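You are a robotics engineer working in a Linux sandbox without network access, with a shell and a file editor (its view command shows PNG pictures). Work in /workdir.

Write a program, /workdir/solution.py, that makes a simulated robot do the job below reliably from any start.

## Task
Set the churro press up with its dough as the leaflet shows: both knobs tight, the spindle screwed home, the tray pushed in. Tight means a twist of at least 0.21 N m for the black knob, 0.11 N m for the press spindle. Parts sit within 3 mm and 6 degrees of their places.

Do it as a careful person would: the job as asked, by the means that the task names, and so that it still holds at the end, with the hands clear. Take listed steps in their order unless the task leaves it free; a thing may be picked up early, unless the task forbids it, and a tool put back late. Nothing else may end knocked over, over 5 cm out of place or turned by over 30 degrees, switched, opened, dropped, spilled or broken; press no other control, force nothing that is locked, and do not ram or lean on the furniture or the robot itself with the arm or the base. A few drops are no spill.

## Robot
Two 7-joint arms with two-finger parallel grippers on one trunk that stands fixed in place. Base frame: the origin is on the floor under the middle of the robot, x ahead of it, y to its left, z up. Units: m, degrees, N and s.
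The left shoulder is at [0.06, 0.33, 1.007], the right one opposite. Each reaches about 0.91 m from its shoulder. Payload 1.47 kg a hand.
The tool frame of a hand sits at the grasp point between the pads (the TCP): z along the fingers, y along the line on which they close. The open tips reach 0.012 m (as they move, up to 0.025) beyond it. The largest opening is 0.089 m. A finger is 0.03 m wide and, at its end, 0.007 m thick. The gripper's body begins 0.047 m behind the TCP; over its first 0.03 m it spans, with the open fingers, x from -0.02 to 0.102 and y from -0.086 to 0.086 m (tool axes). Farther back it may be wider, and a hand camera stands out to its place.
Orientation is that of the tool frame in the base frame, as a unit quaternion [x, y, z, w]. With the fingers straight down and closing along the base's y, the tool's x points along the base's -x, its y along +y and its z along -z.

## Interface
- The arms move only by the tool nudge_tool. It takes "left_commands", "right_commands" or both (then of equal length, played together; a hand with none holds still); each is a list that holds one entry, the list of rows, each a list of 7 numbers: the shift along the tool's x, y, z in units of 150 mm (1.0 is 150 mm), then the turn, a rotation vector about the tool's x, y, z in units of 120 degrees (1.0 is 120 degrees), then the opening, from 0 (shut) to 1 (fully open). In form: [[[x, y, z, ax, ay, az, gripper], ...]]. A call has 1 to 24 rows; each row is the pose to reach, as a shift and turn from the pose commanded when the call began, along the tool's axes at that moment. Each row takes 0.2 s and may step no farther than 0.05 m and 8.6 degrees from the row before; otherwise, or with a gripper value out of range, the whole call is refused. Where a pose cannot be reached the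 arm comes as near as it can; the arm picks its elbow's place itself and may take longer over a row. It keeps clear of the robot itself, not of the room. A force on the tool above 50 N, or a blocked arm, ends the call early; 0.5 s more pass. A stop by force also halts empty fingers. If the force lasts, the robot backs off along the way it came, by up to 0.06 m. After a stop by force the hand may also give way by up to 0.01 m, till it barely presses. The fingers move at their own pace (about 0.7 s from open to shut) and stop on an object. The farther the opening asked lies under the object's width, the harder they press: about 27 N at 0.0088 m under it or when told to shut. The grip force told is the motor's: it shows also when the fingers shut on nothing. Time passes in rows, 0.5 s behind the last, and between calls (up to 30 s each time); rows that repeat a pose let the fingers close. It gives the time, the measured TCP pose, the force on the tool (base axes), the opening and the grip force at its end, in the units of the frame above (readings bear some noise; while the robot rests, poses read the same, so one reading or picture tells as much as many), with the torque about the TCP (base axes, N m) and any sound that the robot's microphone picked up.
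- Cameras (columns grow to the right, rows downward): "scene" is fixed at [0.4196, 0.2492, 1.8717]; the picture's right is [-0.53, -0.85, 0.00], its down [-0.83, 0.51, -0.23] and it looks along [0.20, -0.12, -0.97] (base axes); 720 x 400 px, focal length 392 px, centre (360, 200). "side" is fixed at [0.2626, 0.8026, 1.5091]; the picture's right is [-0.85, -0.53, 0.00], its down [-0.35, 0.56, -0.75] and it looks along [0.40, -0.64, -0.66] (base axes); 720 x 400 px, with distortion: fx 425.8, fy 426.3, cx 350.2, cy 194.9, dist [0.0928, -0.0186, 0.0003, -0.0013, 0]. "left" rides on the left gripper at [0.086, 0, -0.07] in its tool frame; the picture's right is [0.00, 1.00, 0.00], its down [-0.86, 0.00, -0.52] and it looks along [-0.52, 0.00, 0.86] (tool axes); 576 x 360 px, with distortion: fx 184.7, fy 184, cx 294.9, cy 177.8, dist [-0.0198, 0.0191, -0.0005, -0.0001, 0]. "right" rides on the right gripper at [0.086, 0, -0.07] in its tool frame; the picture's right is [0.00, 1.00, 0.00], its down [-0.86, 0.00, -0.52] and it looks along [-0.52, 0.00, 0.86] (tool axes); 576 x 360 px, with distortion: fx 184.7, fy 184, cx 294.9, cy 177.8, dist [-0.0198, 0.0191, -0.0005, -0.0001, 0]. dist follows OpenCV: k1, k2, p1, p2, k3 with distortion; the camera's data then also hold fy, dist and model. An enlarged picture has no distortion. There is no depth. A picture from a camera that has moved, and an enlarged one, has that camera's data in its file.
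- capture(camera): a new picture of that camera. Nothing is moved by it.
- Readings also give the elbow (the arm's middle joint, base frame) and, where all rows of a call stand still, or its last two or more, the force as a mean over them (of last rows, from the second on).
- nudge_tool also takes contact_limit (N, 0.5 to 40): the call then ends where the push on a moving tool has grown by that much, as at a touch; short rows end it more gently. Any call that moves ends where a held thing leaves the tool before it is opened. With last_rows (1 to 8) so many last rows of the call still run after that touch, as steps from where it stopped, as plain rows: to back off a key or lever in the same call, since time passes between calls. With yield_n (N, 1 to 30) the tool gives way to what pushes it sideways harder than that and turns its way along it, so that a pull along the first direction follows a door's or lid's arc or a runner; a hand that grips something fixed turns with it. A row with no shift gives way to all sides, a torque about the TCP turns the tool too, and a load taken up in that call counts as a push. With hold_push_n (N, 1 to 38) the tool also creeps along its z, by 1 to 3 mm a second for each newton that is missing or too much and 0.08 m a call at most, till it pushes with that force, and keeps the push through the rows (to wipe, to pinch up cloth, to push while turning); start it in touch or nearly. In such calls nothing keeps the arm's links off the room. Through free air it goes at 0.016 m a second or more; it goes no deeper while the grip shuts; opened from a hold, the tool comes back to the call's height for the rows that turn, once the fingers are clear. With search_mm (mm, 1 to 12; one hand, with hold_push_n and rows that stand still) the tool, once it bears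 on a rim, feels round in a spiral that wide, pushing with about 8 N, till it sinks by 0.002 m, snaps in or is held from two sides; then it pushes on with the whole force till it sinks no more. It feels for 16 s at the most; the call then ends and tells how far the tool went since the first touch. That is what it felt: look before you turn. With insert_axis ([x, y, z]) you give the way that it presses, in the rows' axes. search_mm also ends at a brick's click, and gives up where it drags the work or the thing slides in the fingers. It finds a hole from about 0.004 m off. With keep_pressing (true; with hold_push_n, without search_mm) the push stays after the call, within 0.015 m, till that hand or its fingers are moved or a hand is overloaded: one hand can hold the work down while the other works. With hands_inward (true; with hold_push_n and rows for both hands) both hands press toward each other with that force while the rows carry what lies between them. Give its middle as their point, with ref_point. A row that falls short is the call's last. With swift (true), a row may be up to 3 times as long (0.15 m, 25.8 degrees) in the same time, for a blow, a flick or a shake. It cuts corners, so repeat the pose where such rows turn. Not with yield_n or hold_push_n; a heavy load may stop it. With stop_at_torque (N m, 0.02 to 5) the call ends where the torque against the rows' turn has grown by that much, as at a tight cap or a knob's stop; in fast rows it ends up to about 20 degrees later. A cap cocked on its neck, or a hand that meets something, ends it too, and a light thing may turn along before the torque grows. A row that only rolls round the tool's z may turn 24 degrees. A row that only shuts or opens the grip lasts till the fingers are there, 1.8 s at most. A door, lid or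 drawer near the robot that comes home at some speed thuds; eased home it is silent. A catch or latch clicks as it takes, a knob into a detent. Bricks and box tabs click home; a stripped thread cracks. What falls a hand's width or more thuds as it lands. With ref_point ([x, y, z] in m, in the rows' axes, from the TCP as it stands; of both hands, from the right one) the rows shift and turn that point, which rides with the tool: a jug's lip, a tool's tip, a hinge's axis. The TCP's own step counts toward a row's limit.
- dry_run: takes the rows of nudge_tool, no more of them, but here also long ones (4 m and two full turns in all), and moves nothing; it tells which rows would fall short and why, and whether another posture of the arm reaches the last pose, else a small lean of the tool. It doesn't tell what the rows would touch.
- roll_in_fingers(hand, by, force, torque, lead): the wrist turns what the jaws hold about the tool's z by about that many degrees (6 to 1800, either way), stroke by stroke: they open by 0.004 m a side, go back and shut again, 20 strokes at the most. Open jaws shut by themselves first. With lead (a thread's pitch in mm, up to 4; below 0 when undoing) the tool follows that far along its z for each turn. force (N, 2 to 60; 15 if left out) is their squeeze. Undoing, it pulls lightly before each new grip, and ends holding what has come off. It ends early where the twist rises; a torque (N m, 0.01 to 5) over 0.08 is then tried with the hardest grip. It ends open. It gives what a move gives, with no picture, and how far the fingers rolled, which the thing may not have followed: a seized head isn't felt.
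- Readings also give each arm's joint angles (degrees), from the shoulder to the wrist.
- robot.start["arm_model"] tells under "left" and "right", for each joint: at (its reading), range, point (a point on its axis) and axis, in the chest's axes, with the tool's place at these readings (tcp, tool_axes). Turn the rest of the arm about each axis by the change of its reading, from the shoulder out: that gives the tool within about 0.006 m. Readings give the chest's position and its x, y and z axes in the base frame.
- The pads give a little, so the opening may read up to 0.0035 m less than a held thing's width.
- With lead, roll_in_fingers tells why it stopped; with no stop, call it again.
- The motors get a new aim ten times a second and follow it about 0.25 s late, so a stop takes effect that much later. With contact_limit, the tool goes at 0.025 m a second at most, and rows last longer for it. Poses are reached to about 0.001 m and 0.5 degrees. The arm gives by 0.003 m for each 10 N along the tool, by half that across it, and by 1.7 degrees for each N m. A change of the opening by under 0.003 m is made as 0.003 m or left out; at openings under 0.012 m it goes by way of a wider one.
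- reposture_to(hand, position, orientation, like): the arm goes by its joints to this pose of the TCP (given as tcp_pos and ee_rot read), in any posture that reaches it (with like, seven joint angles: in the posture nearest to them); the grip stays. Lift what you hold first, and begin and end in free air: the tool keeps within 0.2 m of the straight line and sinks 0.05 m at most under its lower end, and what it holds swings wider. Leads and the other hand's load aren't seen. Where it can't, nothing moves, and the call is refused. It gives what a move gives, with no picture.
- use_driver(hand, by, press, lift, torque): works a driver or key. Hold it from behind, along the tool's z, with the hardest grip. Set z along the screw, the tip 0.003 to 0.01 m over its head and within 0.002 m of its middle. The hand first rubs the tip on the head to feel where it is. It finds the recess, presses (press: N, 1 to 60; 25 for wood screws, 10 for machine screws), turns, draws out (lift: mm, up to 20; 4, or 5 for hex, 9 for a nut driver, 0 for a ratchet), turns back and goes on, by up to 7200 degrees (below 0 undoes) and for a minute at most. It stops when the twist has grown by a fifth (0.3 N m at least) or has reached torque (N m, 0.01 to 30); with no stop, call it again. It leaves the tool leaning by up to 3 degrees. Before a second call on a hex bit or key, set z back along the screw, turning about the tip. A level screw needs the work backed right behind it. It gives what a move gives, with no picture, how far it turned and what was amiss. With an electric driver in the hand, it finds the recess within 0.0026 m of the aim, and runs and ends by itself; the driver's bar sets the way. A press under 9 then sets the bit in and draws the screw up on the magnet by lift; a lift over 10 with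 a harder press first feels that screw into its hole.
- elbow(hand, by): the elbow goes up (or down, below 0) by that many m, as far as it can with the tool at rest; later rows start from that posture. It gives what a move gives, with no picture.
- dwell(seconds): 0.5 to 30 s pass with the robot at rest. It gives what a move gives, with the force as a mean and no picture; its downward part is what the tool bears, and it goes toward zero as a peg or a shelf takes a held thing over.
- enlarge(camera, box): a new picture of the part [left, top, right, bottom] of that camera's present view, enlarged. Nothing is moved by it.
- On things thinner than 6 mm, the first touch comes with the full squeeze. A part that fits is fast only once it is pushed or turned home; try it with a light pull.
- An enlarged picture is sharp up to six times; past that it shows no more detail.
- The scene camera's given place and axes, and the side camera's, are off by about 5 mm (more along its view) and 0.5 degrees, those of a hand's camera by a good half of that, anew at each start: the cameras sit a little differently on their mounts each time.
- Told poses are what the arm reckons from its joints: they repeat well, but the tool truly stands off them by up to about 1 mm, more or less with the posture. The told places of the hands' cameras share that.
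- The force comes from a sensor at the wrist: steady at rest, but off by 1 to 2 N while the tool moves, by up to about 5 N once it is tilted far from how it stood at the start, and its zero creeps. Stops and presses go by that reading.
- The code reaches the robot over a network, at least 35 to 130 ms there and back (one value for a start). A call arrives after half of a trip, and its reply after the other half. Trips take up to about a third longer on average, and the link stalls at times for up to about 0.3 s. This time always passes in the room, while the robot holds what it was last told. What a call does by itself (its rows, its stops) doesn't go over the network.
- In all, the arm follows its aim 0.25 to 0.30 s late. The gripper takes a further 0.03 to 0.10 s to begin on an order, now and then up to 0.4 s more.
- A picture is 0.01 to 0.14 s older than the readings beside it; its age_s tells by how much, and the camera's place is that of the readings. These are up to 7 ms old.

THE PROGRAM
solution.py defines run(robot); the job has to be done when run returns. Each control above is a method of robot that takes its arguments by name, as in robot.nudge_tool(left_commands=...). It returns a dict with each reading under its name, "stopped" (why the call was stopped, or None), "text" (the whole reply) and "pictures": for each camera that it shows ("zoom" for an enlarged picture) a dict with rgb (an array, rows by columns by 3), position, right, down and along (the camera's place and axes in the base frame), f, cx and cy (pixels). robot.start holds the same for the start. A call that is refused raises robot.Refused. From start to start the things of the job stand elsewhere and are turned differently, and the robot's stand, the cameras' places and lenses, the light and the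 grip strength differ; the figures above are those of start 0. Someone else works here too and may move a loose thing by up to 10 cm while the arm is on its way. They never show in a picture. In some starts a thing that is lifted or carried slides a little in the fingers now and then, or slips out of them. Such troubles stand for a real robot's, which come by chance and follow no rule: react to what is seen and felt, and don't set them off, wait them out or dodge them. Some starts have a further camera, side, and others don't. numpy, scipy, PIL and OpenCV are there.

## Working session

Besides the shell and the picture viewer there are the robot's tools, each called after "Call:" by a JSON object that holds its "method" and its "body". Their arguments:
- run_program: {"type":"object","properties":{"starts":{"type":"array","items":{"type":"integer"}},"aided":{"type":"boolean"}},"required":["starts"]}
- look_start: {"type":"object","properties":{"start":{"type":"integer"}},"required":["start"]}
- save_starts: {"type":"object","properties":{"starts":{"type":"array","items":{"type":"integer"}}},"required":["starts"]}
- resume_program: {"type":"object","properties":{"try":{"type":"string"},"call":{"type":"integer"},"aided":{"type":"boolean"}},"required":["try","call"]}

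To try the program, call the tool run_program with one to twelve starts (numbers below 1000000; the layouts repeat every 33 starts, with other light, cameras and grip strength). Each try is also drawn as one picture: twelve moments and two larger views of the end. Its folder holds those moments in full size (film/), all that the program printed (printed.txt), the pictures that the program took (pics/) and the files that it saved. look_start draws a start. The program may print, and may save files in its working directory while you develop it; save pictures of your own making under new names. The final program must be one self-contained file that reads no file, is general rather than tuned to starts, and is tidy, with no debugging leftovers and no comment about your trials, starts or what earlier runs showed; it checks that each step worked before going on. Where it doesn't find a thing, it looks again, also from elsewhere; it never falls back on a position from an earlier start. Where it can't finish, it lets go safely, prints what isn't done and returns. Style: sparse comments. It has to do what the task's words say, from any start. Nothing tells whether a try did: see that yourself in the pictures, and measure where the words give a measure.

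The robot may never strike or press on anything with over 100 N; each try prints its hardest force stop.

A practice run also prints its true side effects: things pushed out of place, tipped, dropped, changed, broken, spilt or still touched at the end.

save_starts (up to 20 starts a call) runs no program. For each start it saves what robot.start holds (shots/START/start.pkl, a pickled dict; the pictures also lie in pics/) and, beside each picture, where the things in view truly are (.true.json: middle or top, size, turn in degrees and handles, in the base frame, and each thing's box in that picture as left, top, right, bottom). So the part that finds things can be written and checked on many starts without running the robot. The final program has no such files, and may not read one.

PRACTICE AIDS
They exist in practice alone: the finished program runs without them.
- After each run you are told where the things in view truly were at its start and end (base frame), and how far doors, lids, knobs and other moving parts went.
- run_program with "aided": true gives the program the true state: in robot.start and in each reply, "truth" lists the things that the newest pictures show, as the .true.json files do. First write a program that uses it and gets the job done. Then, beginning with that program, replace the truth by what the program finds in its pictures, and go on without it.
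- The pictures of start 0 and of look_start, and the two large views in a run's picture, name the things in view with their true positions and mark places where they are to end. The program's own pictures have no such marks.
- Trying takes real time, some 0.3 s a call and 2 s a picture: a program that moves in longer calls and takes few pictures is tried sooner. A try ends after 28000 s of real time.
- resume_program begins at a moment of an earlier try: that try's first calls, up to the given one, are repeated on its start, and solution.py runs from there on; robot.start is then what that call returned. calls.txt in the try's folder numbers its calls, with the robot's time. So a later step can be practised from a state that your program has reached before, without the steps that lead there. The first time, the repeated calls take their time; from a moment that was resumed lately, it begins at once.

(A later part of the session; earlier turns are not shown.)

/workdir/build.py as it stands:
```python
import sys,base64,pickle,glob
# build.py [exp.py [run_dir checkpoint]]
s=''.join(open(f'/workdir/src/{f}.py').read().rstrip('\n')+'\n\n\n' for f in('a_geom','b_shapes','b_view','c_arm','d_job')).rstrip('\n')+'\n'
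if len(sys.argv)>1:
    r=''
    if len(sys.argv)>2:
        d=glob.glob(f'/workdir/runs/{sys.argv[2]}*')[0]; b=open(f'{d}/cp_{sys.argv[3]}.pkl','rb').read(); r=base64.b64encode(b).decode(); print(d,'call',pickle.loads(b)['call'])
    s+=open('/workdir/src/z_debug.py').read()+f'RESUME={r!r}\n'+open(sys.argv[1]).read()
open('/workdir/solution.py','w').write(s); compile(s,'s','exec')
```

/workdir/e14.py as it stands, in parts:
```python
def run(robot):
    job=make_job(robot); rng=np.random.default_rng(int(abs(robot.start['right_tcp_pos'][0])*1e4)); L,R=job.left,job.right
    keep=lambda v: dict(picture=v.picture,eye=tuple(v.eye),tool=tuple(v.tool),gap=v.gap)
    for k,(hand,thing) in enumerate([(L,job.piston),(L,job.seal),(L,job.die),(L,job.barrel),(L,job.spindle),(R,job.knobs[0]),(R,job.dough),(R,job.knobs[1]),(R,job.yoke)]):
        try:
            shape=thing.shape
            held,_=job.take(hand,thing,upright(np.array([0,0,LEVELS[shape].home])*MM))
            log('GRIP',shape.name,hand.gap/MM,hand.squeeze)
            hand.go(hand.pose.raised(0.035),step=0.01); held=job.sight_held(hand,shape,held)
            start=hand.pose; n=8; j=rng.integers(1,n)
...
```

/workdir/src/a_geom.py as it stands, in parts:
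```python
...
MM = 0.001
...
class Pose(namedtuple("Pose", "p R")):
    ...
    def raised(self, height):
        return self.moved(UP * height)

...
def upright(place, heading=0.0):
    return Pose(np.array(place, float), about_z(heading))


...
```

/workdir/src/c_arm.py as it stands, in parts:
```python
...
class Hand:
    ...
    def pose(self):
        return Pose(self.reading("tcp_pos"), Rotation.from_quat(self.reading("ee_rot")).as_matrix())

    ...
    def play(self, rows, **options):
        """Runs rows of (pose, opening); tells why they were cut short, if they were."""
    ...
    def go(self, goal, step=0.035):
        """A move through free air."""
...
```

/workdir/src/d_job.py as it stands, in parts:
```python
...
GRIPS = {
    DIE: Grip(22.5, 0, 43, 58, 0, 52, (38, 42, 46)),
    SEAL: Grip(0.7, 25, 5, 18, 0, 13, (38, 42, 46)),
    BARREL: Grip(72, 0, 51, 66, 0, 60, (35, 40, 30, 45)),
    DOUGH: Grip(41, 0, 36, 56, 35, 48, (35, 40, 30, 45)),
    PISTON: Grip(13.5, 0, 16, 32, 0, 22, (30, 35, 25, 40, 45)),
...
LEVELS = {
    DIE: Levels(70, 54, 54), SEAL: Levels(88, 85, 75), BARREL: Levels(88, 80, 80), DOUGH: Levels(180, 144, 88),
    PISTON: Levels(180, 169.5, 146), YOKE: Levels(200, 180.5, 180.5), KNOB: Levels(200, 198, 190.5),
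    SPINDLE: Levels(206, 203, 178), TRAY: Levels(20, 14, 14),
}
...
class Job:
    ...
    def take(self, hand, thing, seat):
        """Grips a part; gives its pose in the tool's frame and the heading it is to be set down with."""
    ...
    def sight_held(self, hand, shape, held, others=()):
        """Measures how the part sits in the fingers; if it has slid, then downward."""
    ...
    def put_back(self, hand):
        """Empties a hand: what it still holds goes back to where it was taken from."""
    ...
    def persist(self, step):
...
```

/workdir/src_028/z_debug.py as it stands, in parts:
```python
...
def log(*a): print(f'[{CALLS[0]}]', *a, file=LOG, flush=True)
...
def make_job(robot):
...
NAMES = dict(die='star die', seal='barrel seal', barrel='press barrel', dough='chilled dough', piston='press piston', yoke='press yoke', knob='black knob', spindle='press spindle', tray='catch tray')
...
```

```bash
cd /workdir && cat src/a_geom.py src/b_shapes.py
```

```text
"""Assembles the churro press as its leaflet shows.

Die, seal, barrel, dough, piston, yoke, both knobs, spindle, tray. The hands lean
forward, which gives them the reach and lets their cameras look down on what they hold.
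Shapes are written in mm; everything else is in m, degrees, N and N m.
"""
import functools
import itertools
import math
from collections import namedtuple

import cv2
import numpy as np
from scipy.optimize import least_squares
from scipy.spatial.transform import Rotation

MM = 0.001
UP = np.array([0.0, 0.0, 1.0])
TABLE = 0.74
BENCH = (0.44, 0.96, -0.56, 0.74)
FULL_GAP = 0.089


class Failed(Exception):
    """A step cannot be done."""


class Retry(Exception):
    """A step went wrong in a way that another attempt can mend."""


# ---------------------------------------------------------------- geometry

def turned(vector):
    return Rotation.from_rotvec(vector, degrees=True).as_matrix()


def turn_of(matrix):
    return Rotation.from_matrix(matrix).as_rotvec(degrees=True)


def about_z(angle):
    return turned(UP * angle)


def ahead(heading):
    return np.array([math.cos(math.radians(heading)), math.sin(math.radians(heading)), 0.0])


def wrapped(angle, period=360.0):
    return (angle + period / 2) % period - period / 2


def leaning(heading, lean):
    """Tool axes: fingers tipped from the vertical toward the heading, camera on top."""
    return about_z(heading) @ turned([0, -lean, 0]) @ np.diag([1.0, -1.0, -1.0])


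def apart(a, b):
    return math.hypot(a[0] - b[0], a[1] - b[1])


class Pose(namedtuple("Pose", "p R")):
    """A place and its axes; a part's x points away from the robot, its z up."""

    def __matmul__(self, other):
        return Pose(self.p + self.R @ other.p, self.R @ other.R)

    def inverse(self):
        return Pose(-self.R.T @ self.p, self.R.T)

    def world(self, points):
        return self.p + points @ self.R.T

    def local(self, points):
        return (points - self.p) @ self.R

    def at(self, x=0.0, y=0.0, z=0.0):
        return Pose(self.p + self.R @ [x, y, z], self.R)

    def moved(self, shift):
        return Pose(self.p + shift, self.R)

    def raised(self, height):
        return self.moved(UP * height)

    def swung(self, vector, pivot):
        R = turned(vector)
        return Pose(pivot + R @ (self.p - pivot), R @ self.R)

    def toward(self, other, share):
        return Pose(self.p + share * (other.p - self.p), turned(share * turn_of(other.R @ self.R.T)) @ self.R)

    def miss(self, other):
        """The distance to another pose, with a degree counted as a mm."""
        return np.linalg.norm(other.p - self.p) + MM * np.linalg.norm(turn_of(other.R @ self.R.T))

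    @property
    def heading(self):
        return math.degrees(math.atan2(-self.R[0, 1], self.R[1, 1]))

    @property
    def tilt(self):
        return math.degrees(math.acos(np.clip(self.R[2, 2], -1, 1)))


ORIGIN = Pose(np.zeros(3), np.eye(3))
LENS = Pose(np.array([0.086, 0.0, -0.07]), np.array([[0.0, -0.857, -0.515], [1.0, 0.0, 0.0], [0.0, -0.515, 0.857]]))


def upright(place, heading=0.0):
    return Pose(np.array(place, float), about_z(heading))


def tip_reach(gap):
    """How far the finger tips stand beyond the TCP; they swing on links."""
    return math.sqrt(0.055 ** 2 - (gap / 2 - 0.009) ** 2) - 0.030


def grip_pose(corner, heading, lean, gap):
    """The tool pose that puts the pads' lowest corners on either side of this point."""
    R = leaning(heading, lean)
    return Pose(corner - R @ [-0.015, 0.0, tip_reach(gap)], R)


# ---------------------------------------------------------------- shapes

ALWAYS, FAR, NEAR = 0, 1, -1


class Solid(namedtuple("Solid", "low high long wide round x y wall", defaults=(0, 0, 1e3))):
    """An upright box with rounded corners, by its half sizes; hollow if it has a wall."""

    def distance(self, x, y):
        u, v = abs(x - self.x) - self.long + self.round, abs(y - self.y) - self.wide + self.round
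        return np.hypot(np.maximum(u, 0), np.maximum(v, 0)) + np.minimum(np.maximum(u, v), 0) - self.round

    def hides(self, points, eye):
        way = eye - points
        with np.errstate(divide="ignore", invalid="ignore"):
            first, last = np.sort(np.clip((np.array([[self.low + 0.3], [self.high - 0.3]]) - points[:, 2])
                                          / way[:, 2], 0, 1), axis=0)
            nearest = (([self.x, self.y] - points[:, :2]) * way[:, :2]).sum(1) / (way[:, :2] ** 2).sum(1)
        shares = np.vstack([np.linspace(first, last, 9), np.clip(nearest, first, last)])
        distance = self.distance(points[:, 0] + shares * way[:, 0], points[:, 1] + shares * way[:, 1])
        return (last > first) & (distance.min(0) < -0.3) & (distance.max(0) > 0.3 - self.wall)


def cylinder(low, high, radius, x=0, y=0, bore=-1e3):
    return Solid(low, high, radius, radius, radius, x, y, radius - bore)


def edge(points, tangents, rule):
    return np.c_[points, tangents / np.linalg.norm(tangents, axis=1)[:, None], np.full(len(points), rule)]


def ring(z, radius, rule=ALWAYS, x=0, y=0, lobes=0, swell=0.0, arc=(0, 360), count=48):
    a = np.radians(np.linspace(*arc, count, endpoint=False) + (arc[1] - arc[0]) / count / 2)
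    r, rise = radius + swell * np.cos(lobes * a), -swell * lobes * np.sin(lobes * a)
    c, s = np.cos(a), np.sin(a)
    return edge(np.c_[x + r * c, y + r * s, z + 0 * a], np.c_[rise * c - r * s, rise * s + r * c, 0 * a], rule)


def line(start, end, rule=ALWAYS, count=16):
    start, way = np.array(start, float), np.subtract(end, start)
    return edge(start + np.outer((np.arange(count) + 0.5) / count, way), np.tile(way, (count, 1)), rule)


def frame(z, long, wide, corner, rule=ALWAYS, x=0, count=20):
    a, b = long - corner, wide - corner
    ends = [(x - a, -wide, x + a, -wide), (x + long, -b, x + long, b),
            (x + a, wide, x - a, wide), (x - long, b, x - long, -b)]
    return np.vstack([line((x0, y0, z), (x1, y1, z), rule, count) for x0, y0, x1, y1 in ends])


class Shape:
    """A part as the camera sees it. Its face is the patch of its colour as seen from above, its period
    the turn after which it looks the same, and its rests are the tilts at which it can lie."""

    def __init__(self, name, colour, solids, edges, face=None, period=0, columns=(), rests=(0,)):
        self.name, self.colour, self.period, self.columns, self.rests = name, colour, period, columns, rests
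        self.solids, self.face, self.edges = solids, face or solids[:1], np.vstack(edges)
        self.height = max(s.high for s in solids) * MM
        self.size = 2 * max(max(abs(s.x) + s.long, abs(s.y) + s.wide) for s in solids) * MM
        self.width = min(self.size, 0.13)
        self.turn_step = 1.5 if self.size > 0.1 else period / 8 + 0.1
        self.waist = UP * (solids[0].low + solids[0].high) / 2 * MM

    def outline(self, eye):
        """The edges that show from this place in the part's own frame."""
        sight = eye - self.edges[:, :3]
        facing = (sight * np.cross(self.edges[:, 3:6], UP)).sum(1)
        found = [self.edges[self.edges[:, 6] * facing * sight[:, 2] <= 0]]
        from_aside = len(self.rests) > 1 and math.hypot(*eye[:2]) > abs(eye[2])
        for c in self.solids if from_aside else self.columns:
            dx, dy = eye[0] - c.x, eye[1] - c.y
            if math.hypot(dx, dy) > 1.2 * c.round:
                for sign in (-1, 1):
                    a = math.atan2(dy, dx) + sign * math.acos(c.round / math.hypot(dx, dy))
                    x, y = c.x + c.round * math.cos(a), c.y + c.round * math.sin(a)
                    found.append(line((x, y, c.low), (x, y, c.high), count=round((c.high - c.low) / 2) if from_aside else 12))
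        found = np.vstack(found)
        return found[~self.hides(found[:, :3], eye)]

    def depth(self, R):
        """How far the part reaches below its origin with these axes."""
        return max(s.long * math.hypot(*R[2, :2]) - z * R[2, 2] for s in self.solids for z in (s.low, s.high)) * MM

    def lying(self, place, R):
        """The pose with these axes that has its waist over a place, and its lowest point on that level."""
        return Pose(place - R @ self.waist * [1, 1, 0] + UP * self.depth(R), R)

    def hides(self, points, eye):
        return np.any([s.hides(points, eye) for s in self.solids], axis=0)


SHELF, SHOULDER, STUD_TOP, POST = 70, 181, 200, 62
POSTS = [cylinder(SHELF, SHOULDER, 7, y=y) for y in (POST, -POST)]
STAND = Shape(
    "stand", "green",
    [Solid(0, 11.4, 84.6, 89.6, 4, x=-25), Solid(58, SHELF - 0.3, 34, 80, 8), *POSTS,
     *(cylinder(SHOULDER, STUD_TOP - 1, 4, y=y) for y in (POST, -POST))],
    [frame(11.4, 84.6, 89.6, 6, FAR, x=-25), frame(SHELF - 0.3, 34, 80, 10), ring(SHELF, 13, count=32),
     *(ring(STUD_TOP, 3, y=y, count=12) for y in (POST, -POST)),
     *(ring(STUD_TOP - 1, 4, FAR, y=y, count=16) for y in (POST, -POST))],
    period=360, columns=POSTS)
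BLOCK = Shape("parts block", "orange", [Solid(0, 30, 35, 95, 0)], [frame(30, 35, 95, 2)], period=180)
DIE = Shape(
    "die", "brass", [cylinder(16, 21, 28), cylinder(21, 34, 21.5), cylinder(0, 16, 12)],
    [ring(20.8, 28), ring(16, 28, NEAR), ring(34, 21.5), ring(0, 12, count=24)], rests=(0, 45, 117, 180))
SEAL = Shape(
    "seal", "red", [cylinder(0, 5, 27.5, bore=22.5)],
    [ring(5, 27.5, FAR), ring(0, 27.5, NEAR), ring(5, 22.5, NEAR), ring(0, 22.5, FAR)])
BARREL = Shape(
    "barrel", "black", [cylinder(0, 100, 25.5, bore=22)],
    [ring(100, 25.5), ring(100, 23), ring(0, 25.5), ring(1, 22)],
    face=[cylinder(0, 100, 22.5)], columns=[cylinder(10, 95, 25.5)], rests=(0, 90))
DISH = Shape("dish", "blue", [Solid(0, 7, 40, 40, 16)], [frame(7, 40, 40, 16, FAR)], period=90)
DOUGH = Shape(
    "dough", "cream", [cylinder(3, 55, 20), cylinder(0, 58, 17)],
    [ring(55, 20), ring(58, 17), ring(3, 20), ring(0, 17)], columns=[cylinder(3, 52, 20)], rests=(0, 90))
SQUEEZED_DOUGH = Shape(
    "dough", "cream", DOUGH.solids, [ring(55, 18.9, lobes=2, swell=1.2), ring(58, 16.1, lobes=2, swell=1.0)])
PISTON = Shape(
    "piston", "white", [cylinder(0, 12, 21.2), cylinder(12, 29, 8)],
    [ring(12, 21.2, FAR), ring(0, 21.2, NEAR), ring(30, 7, count=24)], rests=(0, 90, 130, 180))
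YOKE = Shape(
    "yoke", "green", [Solid(0, 10, 13, 75, 13), cylinder(0, 10, 28.7), cylinder(10, 26, 14)],
    [ring(26, 14, count=32), ring(26, 7.5, count=16),
     *(ring(10, 4.7, y=y, count=20) for y in (POST, -POST)),
     *(e for z, rule in ((10, FAR), (0, NEAR)) for s in (1, -1) for e in (
         ring(z, 28.7, rule, arc=(35 + 90 * s, 145 + 90 * s), count=16),
         ring(z, 13, rule, y=POST * s, arc=(90 - 90 * s, 270 - 90 * s), count=16),
         line((13, 45 * s - 15, z), (13, 45 * s + 15, z), rule, 8),
         line((-13, 45 * s + 15, z), (-13, 45 * s - 15, z), rule, 8)))],
    face=[Solid(0, 10, 13, 75, 13), cylinder(0, 10, 28.7)], period=180)
KNOB = Shape(
    "knob", "black", [cylinder(9, 22, 14.2), cylinder(0, 9, 9)],
    [ring(21.5, 14.45, FAR, lobes=6, swell=1.15, count=72), ring(11, 14.6, NEAR, lobes=6, swell=1.1, count=72),
     ring(0, 9, count=32), ring(2.5, 9, count=32), ring(0, 4.2, count=16)],
    period=60, rests=(0, 60, 90, 180))
SPINDLE = Shape(
    "spindle", "black", [cylinder(87, 103, 22.5), cylinder(0, 87, 6)],
    [ring(102, 23, FAR, lobes=8, swell=-0.9, count=96), ring(89, 23, NEAR, lobes=8, swell=-0.9, count=96)],
    period=45, columns=[cylinder(28, 80, 6)], rests=(0, 78, 90, 180))
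TRAY = Shape(
    "tray", "white", [Solid(0, 19.5, 75, 41, 8)], [frame(19.5, 75.2, 41.2, 8), frame(19.5, 72.3, 38.3, 7)], period=180)


def hand_balls(gap):
    """Balls (x, y, z, radius in the tool's frame) that cover the hand, its camera and the wrist."""
    half, tip = gap / 2 / MM, tip_reach(gap) / MM
    side = [(x, half + y, tip + z, r) for x in (-10, 0, 10) for y, z, r in ((3.5, -5, 5), (5, -15, 6), (7, -28, 8))]
    side += [(0, half + 9, tip - 45, 14), (0, half + 23, tip - 60, 16), (0, half + 25, -55, 17), (0, 28, -72, 27)]
    middle = [(0, 0, z, 42) for z in (-105, -135, -165, -195, -225)]
    middle += [(-30, 0, -247, 52), (-80, 0, -247, 58), (86, 0, -74, 22), (52, 0, -85, 16), (95, 0, -54, 9)]
    return np.array(side + [(x, -y, z, r) for x, y, z, r in side] + middle) * MM


def room_for(centres, radii, things):
    """The least room between these balls and these things, here and anywhere straight above."""
    room = 1.0
    for shape, pose in things:
        x, y, z = pose.local(centres).T / MM
        for solid in shape.solids:
            distance = np.hypot(np.maximum(solid.distance(x, y), 0), np.maximum(z - solid.high, 0))
            room = min(room, (distance * MM - radii).min())
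    return room


def clearance(tool, gap, things):
    balls = hand_balls(gap)
    return room_for(tool.world(balls[:, :3]), balls[:, 3], things)


def hand_depth(R, gap):
    """How far the hand reaches below the TCP with these axes."""
    balls = hand_balls(gap)
    corners = abs(R[2, :2]) @ [0.015, gap / 2 + 0.012] - R[2, 2] * tip_reach(gap)
    return max(corners, (balls[:, 3] - balls[:, :3] @ R[2]).max())


def fingers(gap):
    """The gripper as its camera sees it, in the tool's frame."""
    half, tip = gap / 2 / MM, tip_reach(gap) / MM
    parts = [(tip - 40, tip + 1, 16.5, 5, half + 4), (tip - 62, tip - 12, 14, 6, half + 8), (-90, tip - 50, 14, 22, half + 16)]
    return [Solid(-120, -47, 25, 55, 0)] + [Solid(*size, 0, y=side * y) for side in (1, -1) for *size, y in parts]
```

```bash
cd /workdir && cat src/b_view.py
```

```text
# ---------------------------------------------------------------- seeing

Fit = namedtuple("Fit", "pose match")
STANDING = (20, 20, 1, 0, 0, 20)
FREE = (20, 20, 20, 3, 3, 20)


def best(*fits):
    return max(fits, key=lambda fit: fit.match)


class View:
    """A picture; of a hand's camera also the tool's pose and opening, and the error of its mount."""

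    def __init__(self, picture, mount=ORIGIN, tool=None, gap=None):
        self.picture, self.tool, self.gap = picture, tool, gap
        self.eye = Pose(np.array(picture["position"], float),
                        np.array([picture["right"], picture["down"], picture["along"]], float).T) @ mount
        self.f, self.centre = picture["f"], np.array([picture["cx"], picture["cy"]]) - 0.5
        self.tone = cv2.GaussianBlur(np.sqrt(picture["rgb"].astype(np.float32) + 4), (0, 0), 0.9)
        self.grain = float(np.median(np.linalg.norm(self.tone[:, 1:] - self.tone[:, :-1], axis=2)))

    def project(self, points):
        local = (points - self.eye.p) @ self.eye.R
        return local[..., :2] / np.maximum(local[..., 2:], 0.01) * self.f + self.centre

    def scale(self, points):
        """Pixels to the mm."""
        return float(np.median(self.f * MM / np.maximum((points - self.eye.p) @ self.eye.R[:, 2], 0.01)))

    @staticmethod
    def sample(image, pixels):
        flat = pixels.reshape(len(pixels), -1, 2).astype(np.float32)
        values = cv2.remap(image, flat, None, cv2.INTER_LINEAR, borderMode=cv2.BORDER_CONSTANT)
        return values.reshape(pixels.shape[:-1] + image.shape[2:])

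    def holds(self, pixels, margin=3.0):
        return np.all((pixels > margin) & (pixels < np.array(self.tone.shape[1::-1]) - 1 - margin), axis=-1)

    def outline(self, shape, pose, others=()):
        """Points of the part's edges that are in plain sight (part's frame), and their normals in the picture."""
        edges = shape.outline(pose.local(self.eye.p) / MM)
        points = pose.world(edges[:, :3] * MM)
        pixels = self.project(points)
        seen = self.holds(pixels)
        screens = [(other.solids, place) for other, place in others]
        for solids, place in screens + ([(fingers(self.gap), self.tool)] if self.tool else []):
            for solid in solids:
                seen &= ~solid.hides(place.local(points) / MM, place.local(self.eye.p) / MM)
        along = self.project(points + edges[:, 3:6] @ pose.R.T * 0.1 * MM) - pixels
        normals = along[:, ::-1] * [1, -1] / (np.linalg.norm(along, axis=1)[:, None] + 1e-9)
        return edges[seen, :3] * MM, normals[seen]

    def edges_near(self, pixels, normals, reach):
        """For each pixel the offset of the clearest edge along its normal, and whether there is one."""
        steps = np.arange(-math.ceil(reach) - 1, math.ceil(reach) + 1.1, 0.5)
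        track = pixels[:, None] + normals[:, None] * steps[:, None]
        sideways = (normals[:, ::-1] * [1, -1])[:, None]
        profile = sum(self.sample(self.tone, track + sideways * k) for k in (-1.5, 0, 1.5)) / 3
        slope, steps = np.linalg.norm(profile[:, 2:] - profile[:, :-2], axis=2), steps[2:-2]
        before, here, after = slope[:, :-2], slope[:, 1:-1], slope[:, 2:]
        peaks = (here >= before) & (here >= after) & (here > 2.5 * self.grain + 0.02)
        pick = np.arange(len(pixels)), np.argmax(peaks * np.sqrt(here) * np.exp(-0.5 * (steps / reach) ** 2), axis=1)
        bend = np.minimum(before[pick] - 2 * here[pick] + after[pick], -1e-9)
        offsets = steps[pick[1]] + np.clip(0.25 * (before[pick] - after[pick]) / bend, -0.25, 0.25)
        return offsets, peaks[pick] & self.holds(pixels, reach + 2)

    def edge_field(self, blur):
        """The direction and clearness of the picture's edges, as doubled angles."""
        tone = cv2.GaussianBlur(self.tone, (0, 0), blur)
        gx, gy = (cv2.Sobel(tone, cv2.CV_32F, *d, scale=math.hypot(blur, 1) / 8) for d in ((1, 0), (0, 1)))
        xx, yy, xy = (gx * gx).sum(2), (gy * gy).sum(2), (gx * gy).sum(2)
        return np.dstack([xx - yy, 2 * xy]) / (xx + yy + (3 * self.grain + 0.06) ** 2)[..., None]

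    def agreement(self, field, shape, pose, shifts, others):
        """How well the part's outline lies on edges after each of these shifts."""
        points, n = self.outline(shape, pose, others)
        if len(points) < 12:
            return np.zeros(len(shifts))
        match = self.sample(field, self.project(pose.world(points) + shifts[:, None]))
        match = match[..., 0] * (n[:, 0] ** 2 - n[:, 1] ** 2) + match[..., 1] * 2 * n[:, 0] * n[:, 1]
        return (np.maximum(match, 0) ** 2).mean(1)

    def misfit(self, shape, poses, reach, noise, others):
        """A row for each point of the outline at the first pose: whether it has an edge,
        how far off that is, and how far the point goes with each of the other poses."""
        points, normals = self.outline(shape, poses[0], others)
        if len(points) < 12:
            return np.zeros((0, len(poses) + 1))
        pixels, *nudged = (self.project(pose.world(points)) for pose in poses)
        scale = self.scale(poses[0].world(points))
        offsets, clear = self.edges_near(pixels, normals, max(1.5, reach * scale))
        ways = [((other - pixels) * normals).sum(1) for other in nudged]
        return np.c_[clear, np.column_stack([offsets, *ways]) / max(0.6, noise * scale)]

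    def sweep(self, shape, pose, reach, turn=0.0, rise=0.0, others=()):
        """Tries level shifts, turns and heights round the pose; gives the one whose edges match best."""
        turn = min(turn, shape.period / 2)
        angles = np.linspace(-turn, turn, 1 + 2 * math.ceil(turn / shape.turn_step))
        heights = np.linspace(-rise, rise, 1 + 2 * math.ceil(rise / 0.003))
        trials = [pose.swung(UP * angle, pose.p).raised(height) for angle in angles for height in heights]
        return sweep([self], shape, trials, reach, others)

    def refine(self, shape, pose, doubt=STANDING, others=()):
        return refine([self], shape, pose, doubt, others)

    def fit(self, shape, pose, reach=0.008, turn=0.0, rise=0.0, doubt=STANDING, others=()):
        return self.refine(shape, self.sweep(shape, pose, reach, turn, rise, others), doubt, others)

    def level(self, shape, pose, heights, doubt, others=()):
        """Fits a part that may be higher or lower than thought; the least change is preferred."""
        fits = [self.refine(shape, pose.raised(height), doubt, others) for height in heights]
        return max(fits, key=lambda fit: fit.match - 10 * np.linalg.norm(fit.pose.p - pose.p))

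    def colours(self):
        """How well each pixel agrees with each paint, judged against the table's colour."""
        r, g, b = np.log(cv2.GaussianBlur(self.picture["rgb"].astype(np.float32), (0, 0), 0.7) + 6).transpose(2, 0, 1)
        bare = (abs(r - g - 0.2) < 0.13) & (abs(b - g + 0.36) < 0.13)
        bare = bare if bare.mean() > 0.02 else g > 0
        warm, blue, light = (c - np.median(c[bare]) for c in (r - g, b - g, g))

        def ramp(value, low, high):
            return np.clip((value - low) / (high - low), 0, 1)

        return {
            "green": ramp(warm, -0.25, -0.4) * ramp(blue, 0.5, 0.3),
            "red": ramp(warm, 0.25, 0.45) * ramp(blue, -0.5, -0.3),
            "brass": ramp(blue, -0.45, -0.7),
            "orange": ramp(warm, 0.08, 0.14) * ramp(blue, -0.1, -0.2),
            "blue": ramp(blue, 0.5, 0.8),
            "white": ramp(blue, 0.08, 0.16) * ramp(light, 0.0, 0.25),
            "black": ramp(light, -0.55, -0.85) * ramp(abs(warm), 0.4, 0.25) * ramp(blue, 0.7, 0.5),
            "steel": ramp(blue, 0.04, 0.1) * ramp(blue, 0.7, 0.5) * ramp(abs(warm), 0.35, 0.25),
            "cream": ramp(blue, -0.05, -0.12) * ramp(light, -0.45, -0.2) * ramp(warm, 0.13, 0.08),
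        }

    def unhidden(self):
        """1 where the hand's own fingers are not in the picture."""
        mask = np.ones(self.tone.shape[:2], np.float32)
        for s in fingers(self.gap) if self.tool else ():
            corners = itertools.product((-s.long, s.long), (s.y - s.wide, s.y + s.wide), (max(s.low, -65), s.high))
            pixels = self.project(self.tool.world(np.array(list(corners)) * MM))
            cv2.fillConvexPoly(mask, cv2.convexHull(np.round(pixels).astype(np.int32)), 0)
        return mask

    def patches(self, shape, floor, count, fallen=False):
        """The likeliest places of a part on this level, by its patch of colour: (score, pose)."""
        face, colour = shape.face, shape.colour
        if fallen and len(shape.rests) > 1:
            face, colour = [cylinder(0, shape.solids[0].long, 0.8 * shape.solids[0].long)], "steel" if shape is BARREL else colour
        cell, top = 2.0, max(s.high for s in face) * MM
        x, y = np.mgrid[BENCH[0]:BENCH[1]:cell * MM, BENCH[2]:BENCH[3]:cell * MM]
        cover = self.sample(self.colours[colour] * self.unhidden,
                            self.project(np.dstack([x, y, floor + top + 0 * x])))
        half = round(shape.size / MM * 0.75 / cell) + 8
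        u, v = np.mgrid[-half:half + 1, -half:half + 1] * cell
        limit = 0 if shape.size < 0.1 else min(50, shape.period / 2) if shape is STAND else 90
        headings, scores = np.arange(-limit, limit + 1, 6.0), []
        for heading in headings:
            c, s, _ = ahead(heading)
            distances = [(f.distance(c * u + s * v, c * v - s * u), f.wall) for f in face]
            outside = np.min([np.maximum(d, -d - wall) for d, wall in distances], axis=0)
            inner, rim = outside < 0, (outside > 4) & (outside < 12)
            scores.append(cv2.filter2D(cover, -1, inner / inner.sum() - rim / rim.sum(), borderType=cv2.BORDER_CONSTANT))
        best, found = np.max(scores, axis=0), []
        for _ in range(count):
            i = np.unravel_index(best.argmax(), best.shape)
            if best[i] > 0.25:
                found.append((float(best[i]), upright([x[i], y[i], floor], headings[np.argmax([s[i] for s in scores])])))
            best[np.hypot(x - x[i], y - y[i]) < 0.7 * shape.size] = 0
        return found


def sweep(views, shape, trials, reach, others=()):
    """Of these poses, each shifted level within the reach, the one whose edges match best."""
    step, top, found = reach / 12, trials[0].at(z=shape.height).p, []
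    grid = np.mgrid[-12:13, -12:13, 0:1].reshape(3, -1).T * step
    fields = [view.edge_field(max(0.6, 0.5 * step / MM * view.scale(top))) for view in views]
    for trial in trials:
        scores = sum(view.agreement(field, shape, trial, grid, others) for view, field in zip(views, fields))
        found.append(Fit(trial.moved(grid[scores.argmax()]) if scores.any() else trial, scores.max()))
    return best(*found).pose


def refine(views, shape, pose, doubt, others=(), reaches=(2, 1.4, 1, 0.7, 0.5)):
    """Fits the pose to the edges near it. A doubt is in mm along and degrees about the part's axes."""
    doubt = np.array(doubt, float) * [1, 1, 1, 1, 1, shape.period > 0]
    free, values, match = np.flatnonzero(doubt), np.zeros(6), 0.0
    top = Pose(UP * shape.height, np.eye(3))

    def posed(v):
        return pose @ top @ Pose(v[:3] * MM, turned(v[3:])) @ top.inverse()

    for reach in reaches:
        poses = [posed(values)] + [posed(values + 0.01 * np.eye(6)[i]) for i in free]
        rows = np.vstack([view.misfit(shape, poses, reach, 0.25 if len(views) == 1 else 0.4, others) for view in views])
        if not len(rows):
            return Fit(pose, 0.0)
        clear, offsets, J = rows[:, 0], rows[:, 1], rows[:, 2:] / 0.01
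        change, prior = np.zeros(len(free)), 10 / doubt[free] ** 2
        for softness in max(1.0, 2 * reach) ** np.linspace(1, 0, 8):
            weight = clear / (1 + ((J @ change - offsets) / softness) ** 2) ** 2
            change = np.linalg.solve(J.T * weight @ J + np.diag(prior), J.T * weight @ offsets - prior * values[free])
        values[free] += change
        match = np.sum(clear * (abs(J @ change - offsets) < 1.5)) / max(len(rows), 30 * len(views))
    return Fit(posed(values), float(match))


def any_way_up(views, shape, place, levels, others=()):
    """Fits a part that may lie any way up round a place, on one of these levels over the table."""
    found, length = [], max(shape.size, shape.height)
    two_ended = 180 in shape.rests
    for tilt in shape.rests + (155,) * two_ended:
        headings = (np.arange(0, 360 if two_ended else 180, min(15, 0.5 / length)) if tilt % 180
                    else np.arange(0, shape.period + 0.05, 2 * shape.turn_step))
        trials = [shape.lying(np.r_[place[:2], TABLE + level], about_z(heading) @ turned([tilt, 0, 0]))
                  for level in levels for heading in headings]
        doubt = (10, 10, 10, 20, 20, 20) if len(views) > 1 else (5, 5, 5, 3, 3, 10)
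        pose = sweep(views, shape, trials, max(0.016, 0.3 * length), others)
        fit = refine(views, shape, pose, doubt, others, (4, 3, 2, 1.4, 1, 0.8))
        aloft = fit.pose.p[2] - shape.depth(fit.pose.R) - TABLE
        points, in_all = (sum(len(view.outline(shape, fit.pose, screens)[0]) for view in views) for screens in (others, ()))
        fit = Fit(fit.pose, fit.match * min(1.0, 1.5 * points / max(in_all, 40 * len(views))))
        found.append(((fit.match - 0.35 - 2 * max(aloft, -10 * aloft - 0.03)) * math.sqrt(points), fit))
    return max(found, key=lambda item: item[0])[1]


def solve_mount(views, fits):
    """How the camera truly sits, and where the stand is, from its fits in several views."""
    marks = np.array([[0, 0, SHELF], [0, POST, STUD_TOP], [0, -POST, STUD_TOP], [-100, 0, 12]]) * MM
    sights = [(view.eye, view.eye.local(fit.pose.world(marks))) for view, fit in zip(views, fits)]
    first = Pose(np.r_[fits[0].pose.p[:2], TABLE], about_z(fits[0].pose.heading))

    def unpack(v):
        return Pose(v[:3] * MM, turned(v[3:6])), first @ Pose(v[6:9] * MM, about_z(v[9]))

    def misses(v):
        mount, stand = unpack(v)
        errors = [((eye @ mount).world(seen) - stand.world(marks)).ravel() / MM for eye, seen in sights]
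        return np.r_[np.concatenate(errors), v[:6] / [4, 4, 6, 0.5, 0.5, 0.5], v[8] / 1.0]

    result = least_squares(misses, np.zeros(10), loss="soft_l1", f_scale=0.5)
    return (*unpack(result.x), float(np.sqrt(np.mean(result.fun[:-7] ** 2))))
```

```bash
cd /workdir && cat src/c_arm.py src/z_debug.py; cat sm.sh ev.sh lg.sh fm2.py
```

```text
# ---------------------------------------------------------------- arms

class Chain:
    """The kinematics of one arm."""
    EASY = np.radians([0, 30, 0, 100, 0, 30, 0])

    def __init__(self, start, side):
        model = start["arm_model"][side]
        chest, axes = np.array(start["chest position"]), np.array(start["chest axes"])
        self.zero = np.radians(model["at"])
        self.low, self.high = np.radians(np.array(model["range"]) + [8, -8]).T
        self.points = np.array(model["point"]) @ axes + chest
        self.axes = np.array(model["axis"]) @ axes
        self.tool = Pose(np.array(model["tcp"]) @ axes + chest, (np.array(model["tool_axes"]) @ axes).T)
        self.shoulder = self.points[1]
        self.wrist = self.tool.R.T @ (self.points[5] - self.tool.p)
        self.span = np.linalg.norm(self.points[3] - self.points[1]) + np.linalg.norm(self.points[5] - self.points[3])

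    def slack(self, pose):
        """How far the arm is from full stretch at this pose."""
        x, y, z = pose.R.T @ (self.shoulder - pose.p)
        return self.span - math.hypot(z - self.wrist[2], math.hypot(x, y) - math.hypot(*self.wrist[:2]))

    def forward(self, joints):
        link, points, axes = ORIGIN, [], []
        for point, axis, angle in zip(self.points, self.axes, np.degrees(joints - self.zero)):
            points.append(link.world(point))
            axes.append(link.R @ axis)
            link = link.swung(axes[-1] * angle, points[-1])
        return link @ self.tool, np.array(points), np.array(axes)

    def posture(self, goal):
        """Joint angles near the easy posture that reach the goal."""
        joints = self.EASY.copy()
        for i in range(45):
            pose, points, axes = self.forward(joints)
            error = np.r_[goal.p - pose.p, 0.3 * np.radians(turn_of(goal.R @ pose.R.T))]
            J = np.vstack([np.cross(axes, pose.p - points).T, 0.3 * axes.T])
            inverse = J.T @ np.linalg.inv(J @ J.T + 1e-4 * np.eye(6))
            step = inverse @ error + (np.eye(7) - inverse @ J) @ (self.EASY - joints) * (0.2 if i < 35 else 0)
            joints = np.clip(joints + step * min(1.0, 0.3 / (abs(step).max() + 1e-9)), self.low, self.high)
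        return np.degrees(joints)

    def gets_to(self, goal, things):
        """Whether the joints reach the goal with the forearm clear of these things."""
        pose, points, _ = self.forward(np.radians(self.posture(goal)))
        return pose.miss(goal) < 0.003 and room_for(np.linspace(points[3], points[5], 8), 0.07, things) > 0


class Hand:
    """One arm with its gripper and camera."""

    def __init__(self, robot, side):
        self.robot, self.side = robot, side
        self.state = robot.start
        self.chain = Chain(robot.start, side)
        self.lens = robot.start["pictures"][side]
        self.mount, self.stand, self.load = ORIGIN, None, None
        self.opening = self.gap

    def reading(self, name):
        return np.array(self.state[f"{self.side}_{name}"], float)

    @property
    def pose(self):
        return Pose(self.reading("tcp_pos"), Rotation.from_quat(self.reading("ee_rot")).as_matrix())

    @property
    def heading(self):
        return wrapped(self.pose.heading + 180)

    @property
    def gap(self):
        return float(self.reading("finger_gap"))

    @property
    def squeeze(self):
        return float(self.reading("grip_force"))

    def facing(self, place):
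        """The heading from the shoulder to a place."""
        return math.degrees(math.atan2(*(place - self.chain.shoulder)[1::-1]))

    def play(self, rows, **options):
        """Runs rows of (pose, opening); tells why they were cut short, if they were."""
        back = self.pose.inverse()
        commands = []
        for pose, opening in rows:
            step = back @ pose
            commands.append([float(v) for v in (*step.p / 0.15, *turn_of(step.R) / 120, min(1.0, opening / FULL_GAP))])
        self.state = self.robot.nudge_tool(**{f"{self.side}_commands": [commands]}, **options)
        return self.state["stopped"]

    def move(self, goal, step=0.035, **options):
        """A straight move in even rows; tells why it was cut short, if it was."""
        for _ in range(8):
            start = self.pose
            count = max(1, math.ceil(np.linalg.norm(goal.p - start.p) / step),
                        math.ceil(np.linalg.norm(turn_of(goal.R @ start.R.T)) / 7))
            rows = [(start.toward(goal, min(1.0, (i + 1) / count)), self.opening) for i in range(count + 1)]
            stopped = self.play(rows[:24], **options)
            if stopped or count <= 24:
                break
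        return stopped

    def swing(self, axis, turn, shift, opening, step=7.8, **options):
        """Sets the fingers, then turns about an upright axis and shifts on the way."""
        start, self.opening = self.pose, opening
        shares = np.linspace(0, 1, 1 + max(1, math.ceil(abs(turn) / step)))
        return self.play([(start.swung(UP * turn * s, axis).moved(shift * s), opening) for s in shares], **options)

    def go(self, goal, step=0.035):
        """A move through free air."""
        for _ in range(3):
            stopped = self.move(goal, step)
            if stopped or self.pose.miss(goal) < 0.003:
                break
        if stopped or self.pose.miss(goal) > 0.008:
            raise Retry(f"the {self.side} hand did not get there ({stopped})")

    def settle(self, point, place):
        """Brings a point of the tool's frame down to a place. Joints stick in tiny moves, so it corrects from above."""
        for attempt in range(3):
            if attempt:
                self.move(self.pose.raised(0.004))
            self.go(self.pose.moved(place - self.pose.world(point)), step=0.01)
            if apart(self.pose.world(point), place) < 0.45 * MM:
                break

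    def travel(self, goal):
        """A long move, high over the table, into an easy posture."""
        try:
            self.state = self.robot.reposture_to(
                hand=self.side, position=goal.p.tolist(), orientation=Rotation.from_matrix(goal.R).as_quat().tolist(),
                like=self.chain.posture(goal).tolist())
        except self.robot.Refused:
            self.go(goal)

    def perch(self, tool):
        """A pose high over this one, drawn back toward the shoulder as far as the reach demands."""
        high = tool.raised(TABLE + 0.32 - tool.p[2])
        for _ in range(30):
            if self.chain.slack(high) < 0.02:
                high = high.moved(-0.01 * ahead(self.facing(high.p)))
        return high

    def holds(self, thick):
        return self.squeeze > 0.8 and abs(self.gap - thick) < min(0.005, thick / 2)

    def set_gap(self, opening):
        self.opening = opening
        self.play([(self.pose, opening)] * 2)

    def twist(self, axis, count):
        """The torque about an upright axis, as a mean of some readings."""
        total = 0.0
        for i in range(count):
            if i:
                self.state = self.robot.dwell(seconds=0.5)
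            total += (self.reading("moment") + np.cross(self.pose.p - axis, self.reading("contact_force")))[2]
        return total / count

    def look(self, point=None, size=None):
        """A picture that spans this size round the point, or the camera's whole field."""
        height, width = self.lens["rgb"].shape[:2]
        box = [0, 0, width, height]
        if point is not None:
            x, y, z = (self.pose @ LENS @ self.mount).local(point)
            half = np.clip(self.lens["f"] * size / 2 / z, height / 12, height / 2) * np.array([width / height, 1])
            middle = np.array([x, y]) * self.lens["f"] / z + [self.lens["cx"], self.lens["cy"]]
            middle = np.clip(middle, half, [width, height] - half)
            box = [int(round(v)) for v in (*(middle - half), *(middle + half))]
        picture = self.robot.enlarge(camera=self.side, box=box)["pictures"]["zoom"]
        return View(picture, self.mount, self.pose, self.gap)



# ---------------------------------------------------------------- development only
import pickle, base64, traceback, os, time
np.set_printoptions(precision=2, suppress=True, linewidth=200)
LOG = open('log.txt', 'w'); CALLS = [0]; PIC = [0]
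def log(*a): print(f'[{CALLS[0]}]', *a, file=LOG, flush=True)
def fp(P): return f'{P.p / MM} h{P.heading:.1f} t{P.tilt:.1f}'
class Spy:
    def __init__(s, robot): s.r = robot; s.start = robot.start; s.Refused = robot.Refused
    def __getattr__(s, n):
        f = getattr(s.r, n)
        def g(**k):
            r = f(**k); CALLS[0] += 1
            side = k.get('hand') or k.get('camera') or ('left' if 'left_commands' in k else 'right' if 'right_commands' in k else None)
            if n != 'enlarge':
                for sd in ([side] if side in ('left', 'right') else ['left']):
                    if f'{sd}_tcp_pos' in r:
                        log(n, sd[0], np.array(r[f'{sd}_tcp_pos']) / MM, 'F', np.array(r[f'{sd}_contact_force']), 'M', r[f'{sd}_moment'], 'gap', round(r[f'{sd}_finger_gap'] / MM, 1), r[f'{sd}_grip_force'], 'q', np.array(r[f'{sd}_joint angles']).round().astype(int), {a: b for a, b in k.items() if isinstance(b, (int, float))} or '', r['stopped'] or '', [l for l in r['text'].split('\n') if 'sound' in l or 'heard' in l] or '')
            for t in (r.get('truth') or []) if WATCH and n != 'dwell' else []:
                if t['name'] in WATCH: log('  TRUTH', t['name'], t['centre'], t['yaw'], t['tilt'], t['foot_top_z'])
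            return r
        return g
WATCH = []
import inspect
def logged(method):
    def g(s, shape, pose, *a, **k):
        f = method(s, shape, pose, *a, **k)
        caller = inspect.stack(0)[1].function
        if caller not in ('locate', 'fit', 'level', 'g') and not (caller == '<listcomp>' and method.__name__ == 'refine'):
            b = inspect.signature(method).bind(s, shape, pose, *a, **k); b.apply_defaults(); others = b.arguments['others']
            PIC[0] += 1; name = f'f{PIC[0]:03d}_{shape.name.split()[-1]}'
            log('FIT', name, caller, method.__name__, 'match %.2f' % f.match, fp(f.pose), 'd', (f.pose.p - pose.p) / MM)
            im = (255 * (s.picture['rgb'] / 255.) ** 0.7).astype(np.uint8)
            P, n = s.outline(shape, f.pose, others)
            for u in s.project(f.pose.world(P)): cv2.circle(im, tuple(int(a) for a in np.round(u * 16)), 12, (255, 0, 255), -1, cv2.LINE_AA, 4)
            cv2.imwrite(name + '.jpg', im[..., ::-1])
            pickle.dump(dict(picture=s.picture, eye=tuple(s.eye), tool=s.tool and tuple(s.tool), gap=s.gap, pose=tuple(pose), fit=tuple(f.pose), args=[v for n, v in b.arguments.items() if n not in ('self', 'shape', 'pose', 'others')], others=[(a.name, tuple(b)) for a, b in others]), open(name + '.pkl', 'wb'))
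        return f
    return g
View.fit, View.level, View.refine = logged(View.fit), logged(View.level), logged(View.refine)
def snap(hand, name, point=None, size=None):
    v = hand.look(point, size); cv2.imwrite(name + '.jpg', (255 * (v.picture['rgb'] / 255.) ** 0.7).astype(np.uint8)[..., ::-1]); return v
def checkpoint(job, name):
    T = lambda p: None if p is None else tuple(p)
    keep = {k: v for k, v in job.robot.start.items() if k in ('arm_model', 'chest position', 'chest axes')}
    keep['pictures'] = {s: {k: (np.zeros(v.shape[:2] + (0,)) if k == 'rgb' else v) for k, v in job.robot.start['pictures'][s].items()} for s in ('left', 'right')}
    d = dict(call=CALLS[0], start=keep, hands=[(T(h.mount), T(h.stand), h.opening, {k: v for k, v in h.state.items() if k.startswith(h.side)}) for h in (job.left, job.right)], things=[(T(t.pose), T(t.seat)) for t in job.things], turned=[t.turned for t in job.things])
    pickle.dump(d, open(f'cp_{name}.pkl', 'wb')); log('CHECKPOINT', name)
def make_job(robot):
    robot = Spy(robot)
    if not RESUME: return Job(robot)
    d = pickle.loads(base64.b64decode(RESUME)); CALLS[0] = d['call']; P = lambda p: None if p is None else Pose(*p)
    robot.start = {**d['hands'][0][3], **d['hands'][1][3], **robot.start, **d['start']}
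    job = Job(robot)
    for h, (m, s, o, _) in zip((job.left, job.right), d['hands']): h.mount, h.stand, h.opening = P(m), P(s), o
    for t, (p, s) in zip(job.things, d['things']): t.pose, t.seat = P(p), P(s)
    for t, a in zip(job.things, d.get("turned", [])): t.turned = a
    return job
NAMES = dict(die='star die', seal='barrel seal', barrel='press barrel', dough='chilled dough', piston='press piston', yoke='press yoke', knob='black knob', spindle='press spindle', tray='catch tray')
def watching(method):
    def g(s, hand, thing, *a, **k):
        WATCH[:] = [NAMES[thing.shape.name]]
        return method(s, hand, thing, *a, **k)
    return g
Job.take, Job.screw = watching(Job.take), watching(Job.screw)
#!/bin/bash
# sm.sh RUN : summary
for d in $(ls -d /workdir/runs/$1_start* | sort -t t -k3 -n); do echo "== $(basename $d) $(grep STEP $d/log.txt | tail -1 | cut -d' ' -f3-)"; grep -E "RETRY|DOUBT|DONE|Error|Failed|left the tool|thud|crack" $d/log.txt | sed -e 's/ F \[.*gap/ gap/' -e 's/ q \[[^]]*\]//' | cut -c1-${2:-150} | head -${3:-8}; done
#!/bin/bash
# ev.sh RUN_startN from to : compact log lines between calls
awk -v a=$2 -v b=$3 '{n=substr($1,2)+0} n>=a && n<=b' /workdir/runs/$1/log.txt | sed -e 's/ q \[[^]]*\]//' -e 's/ M \[[^]]*\]//' -e 's/nudge_tool //' -e 's/stopped in row \([0-9]*\) ([a-z]* hand):/STOP\1/' -e 's/; the commanded pose.*//' -e 's/TRUTH [a-z]* [a-z]*/T/' -e 's/the force on the tool changed.*//' -e "s/{'contact_limit': \([0-9.]*\)}/cl\1/" -e 's/sight_//' -e 's/, /,/g' -e 's/  */ /g' | awk '$2=="T"{k=substr($0,index($0," T")); if(k in seen)next; seen[k]=1} {print}' | cut -c1-${4:-125}
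#!/bin/bash
# lg.sh RUN : compact log
cat /workdir/runs/$1*/log.txt | sed -e 's/ q \[[^]]*\]//' -e 's/nudge_tool //' -e 's/stopped in row \([0-9]*\) ([a-z]* hand):/STOP\1/' -e 's/; the commanded pose.*//' -e 's/  */ /g' | cut -c1-170
import sys,glob,cv2
from pm import sheet
fs=[]
for p in sys.argv[2:]:
    r,n=p.split(':'); a,b=r.split('_'); fs+=sorted(glob.glob(f'/workdir/runs/{a}_start{b}/{n}*.jpg'))
sheet('/tmp/m.png',int(sys.argv[1]),[cv2.resize(cv2.imread(f)[...,::-1],(432,270),interpolation=cv2.INTER_AREA) for f in fs],[f.split('start')[-1][:-4] for f in fs])
```

```bash
cd /workdir && python3 - <<'E'
s=open('src/z_debug.py').read()
s=s.replace("turned=[t.turned for t in job.things])","turned=[t.turned for t in job.things], more=[(t.trust, T(t.stood), t.floor) for t in job.things])")
s=s.replace("""    return job
NAMES""","""    for t, (a, b, c) in zip(job.things, d.get("more", [])): t.trust, t.stood, t.floor = a, P(b), c
    return job
NAMES""")
open('src/z_debug.py','w').write(s)
E
cat > e15.py <<'E'
def run(robot):
    job=make_job(robot); seed=int(abs(robot.start['right_tcp_pos'][0])*1e4); rng=np.random.default_rng(seed); L,R=job.left,job.right
    pool=[(L,job.barrel),(R,job.knobs[0]),(R,job.dough),(L,job.piston),(L,job.spindle),(L,job.die)]
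    for k in [0,1,2]+[3+seed%3]:
        hand,thing=pool[k]; shape=thing.shape; seat=upright(np.array([0,0,LEVELS[shape].home])*MM)
        try:
            held,_=job.take(hand,thing,seat)
            hand.go(hand.pose.raised(0.035),step=0.01); held=job.sight_held(hand,shape,held)
            start=hand.pose; n=8; j=rng.integers(2,n)
            hand.play([(start.raised(0.024*(i+1)),hand.opening if i<j else GRIPS[shape].thick*MM+rng.uniform(.003,.008)) for i in range(n)])
            log('DROP',shape.name,35+24*j,'t',hand.state['clock'])
            def again():
                held,_=job.take(hand,thing,seat)
                hand.go(hand.pose.raised(0.035),step=0.01); held=job.sight_held(hand,shape,held)
            job.persist(again)
            r=job.robot.enlarge(camera=hand.side,box=[0,0,576,360])
            log('RESULT',shape.name,'t',hand.state['clock'],[(t['tilt'],t['foot_top_z']) for t in r.get('truth',[]) if t['name']==NAMES[shape.name]])
            job.put_back(hand)
        except Exception:
            log('ERR',k,traceback.format_exc().split('\n')[-2]); log(traceback.format_exc().replace('\n','\n  TB '))
            try: job.put_back(hand)
            except Exception: pass
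E
python3 build.py e15.py
```

```text
(no output)
```

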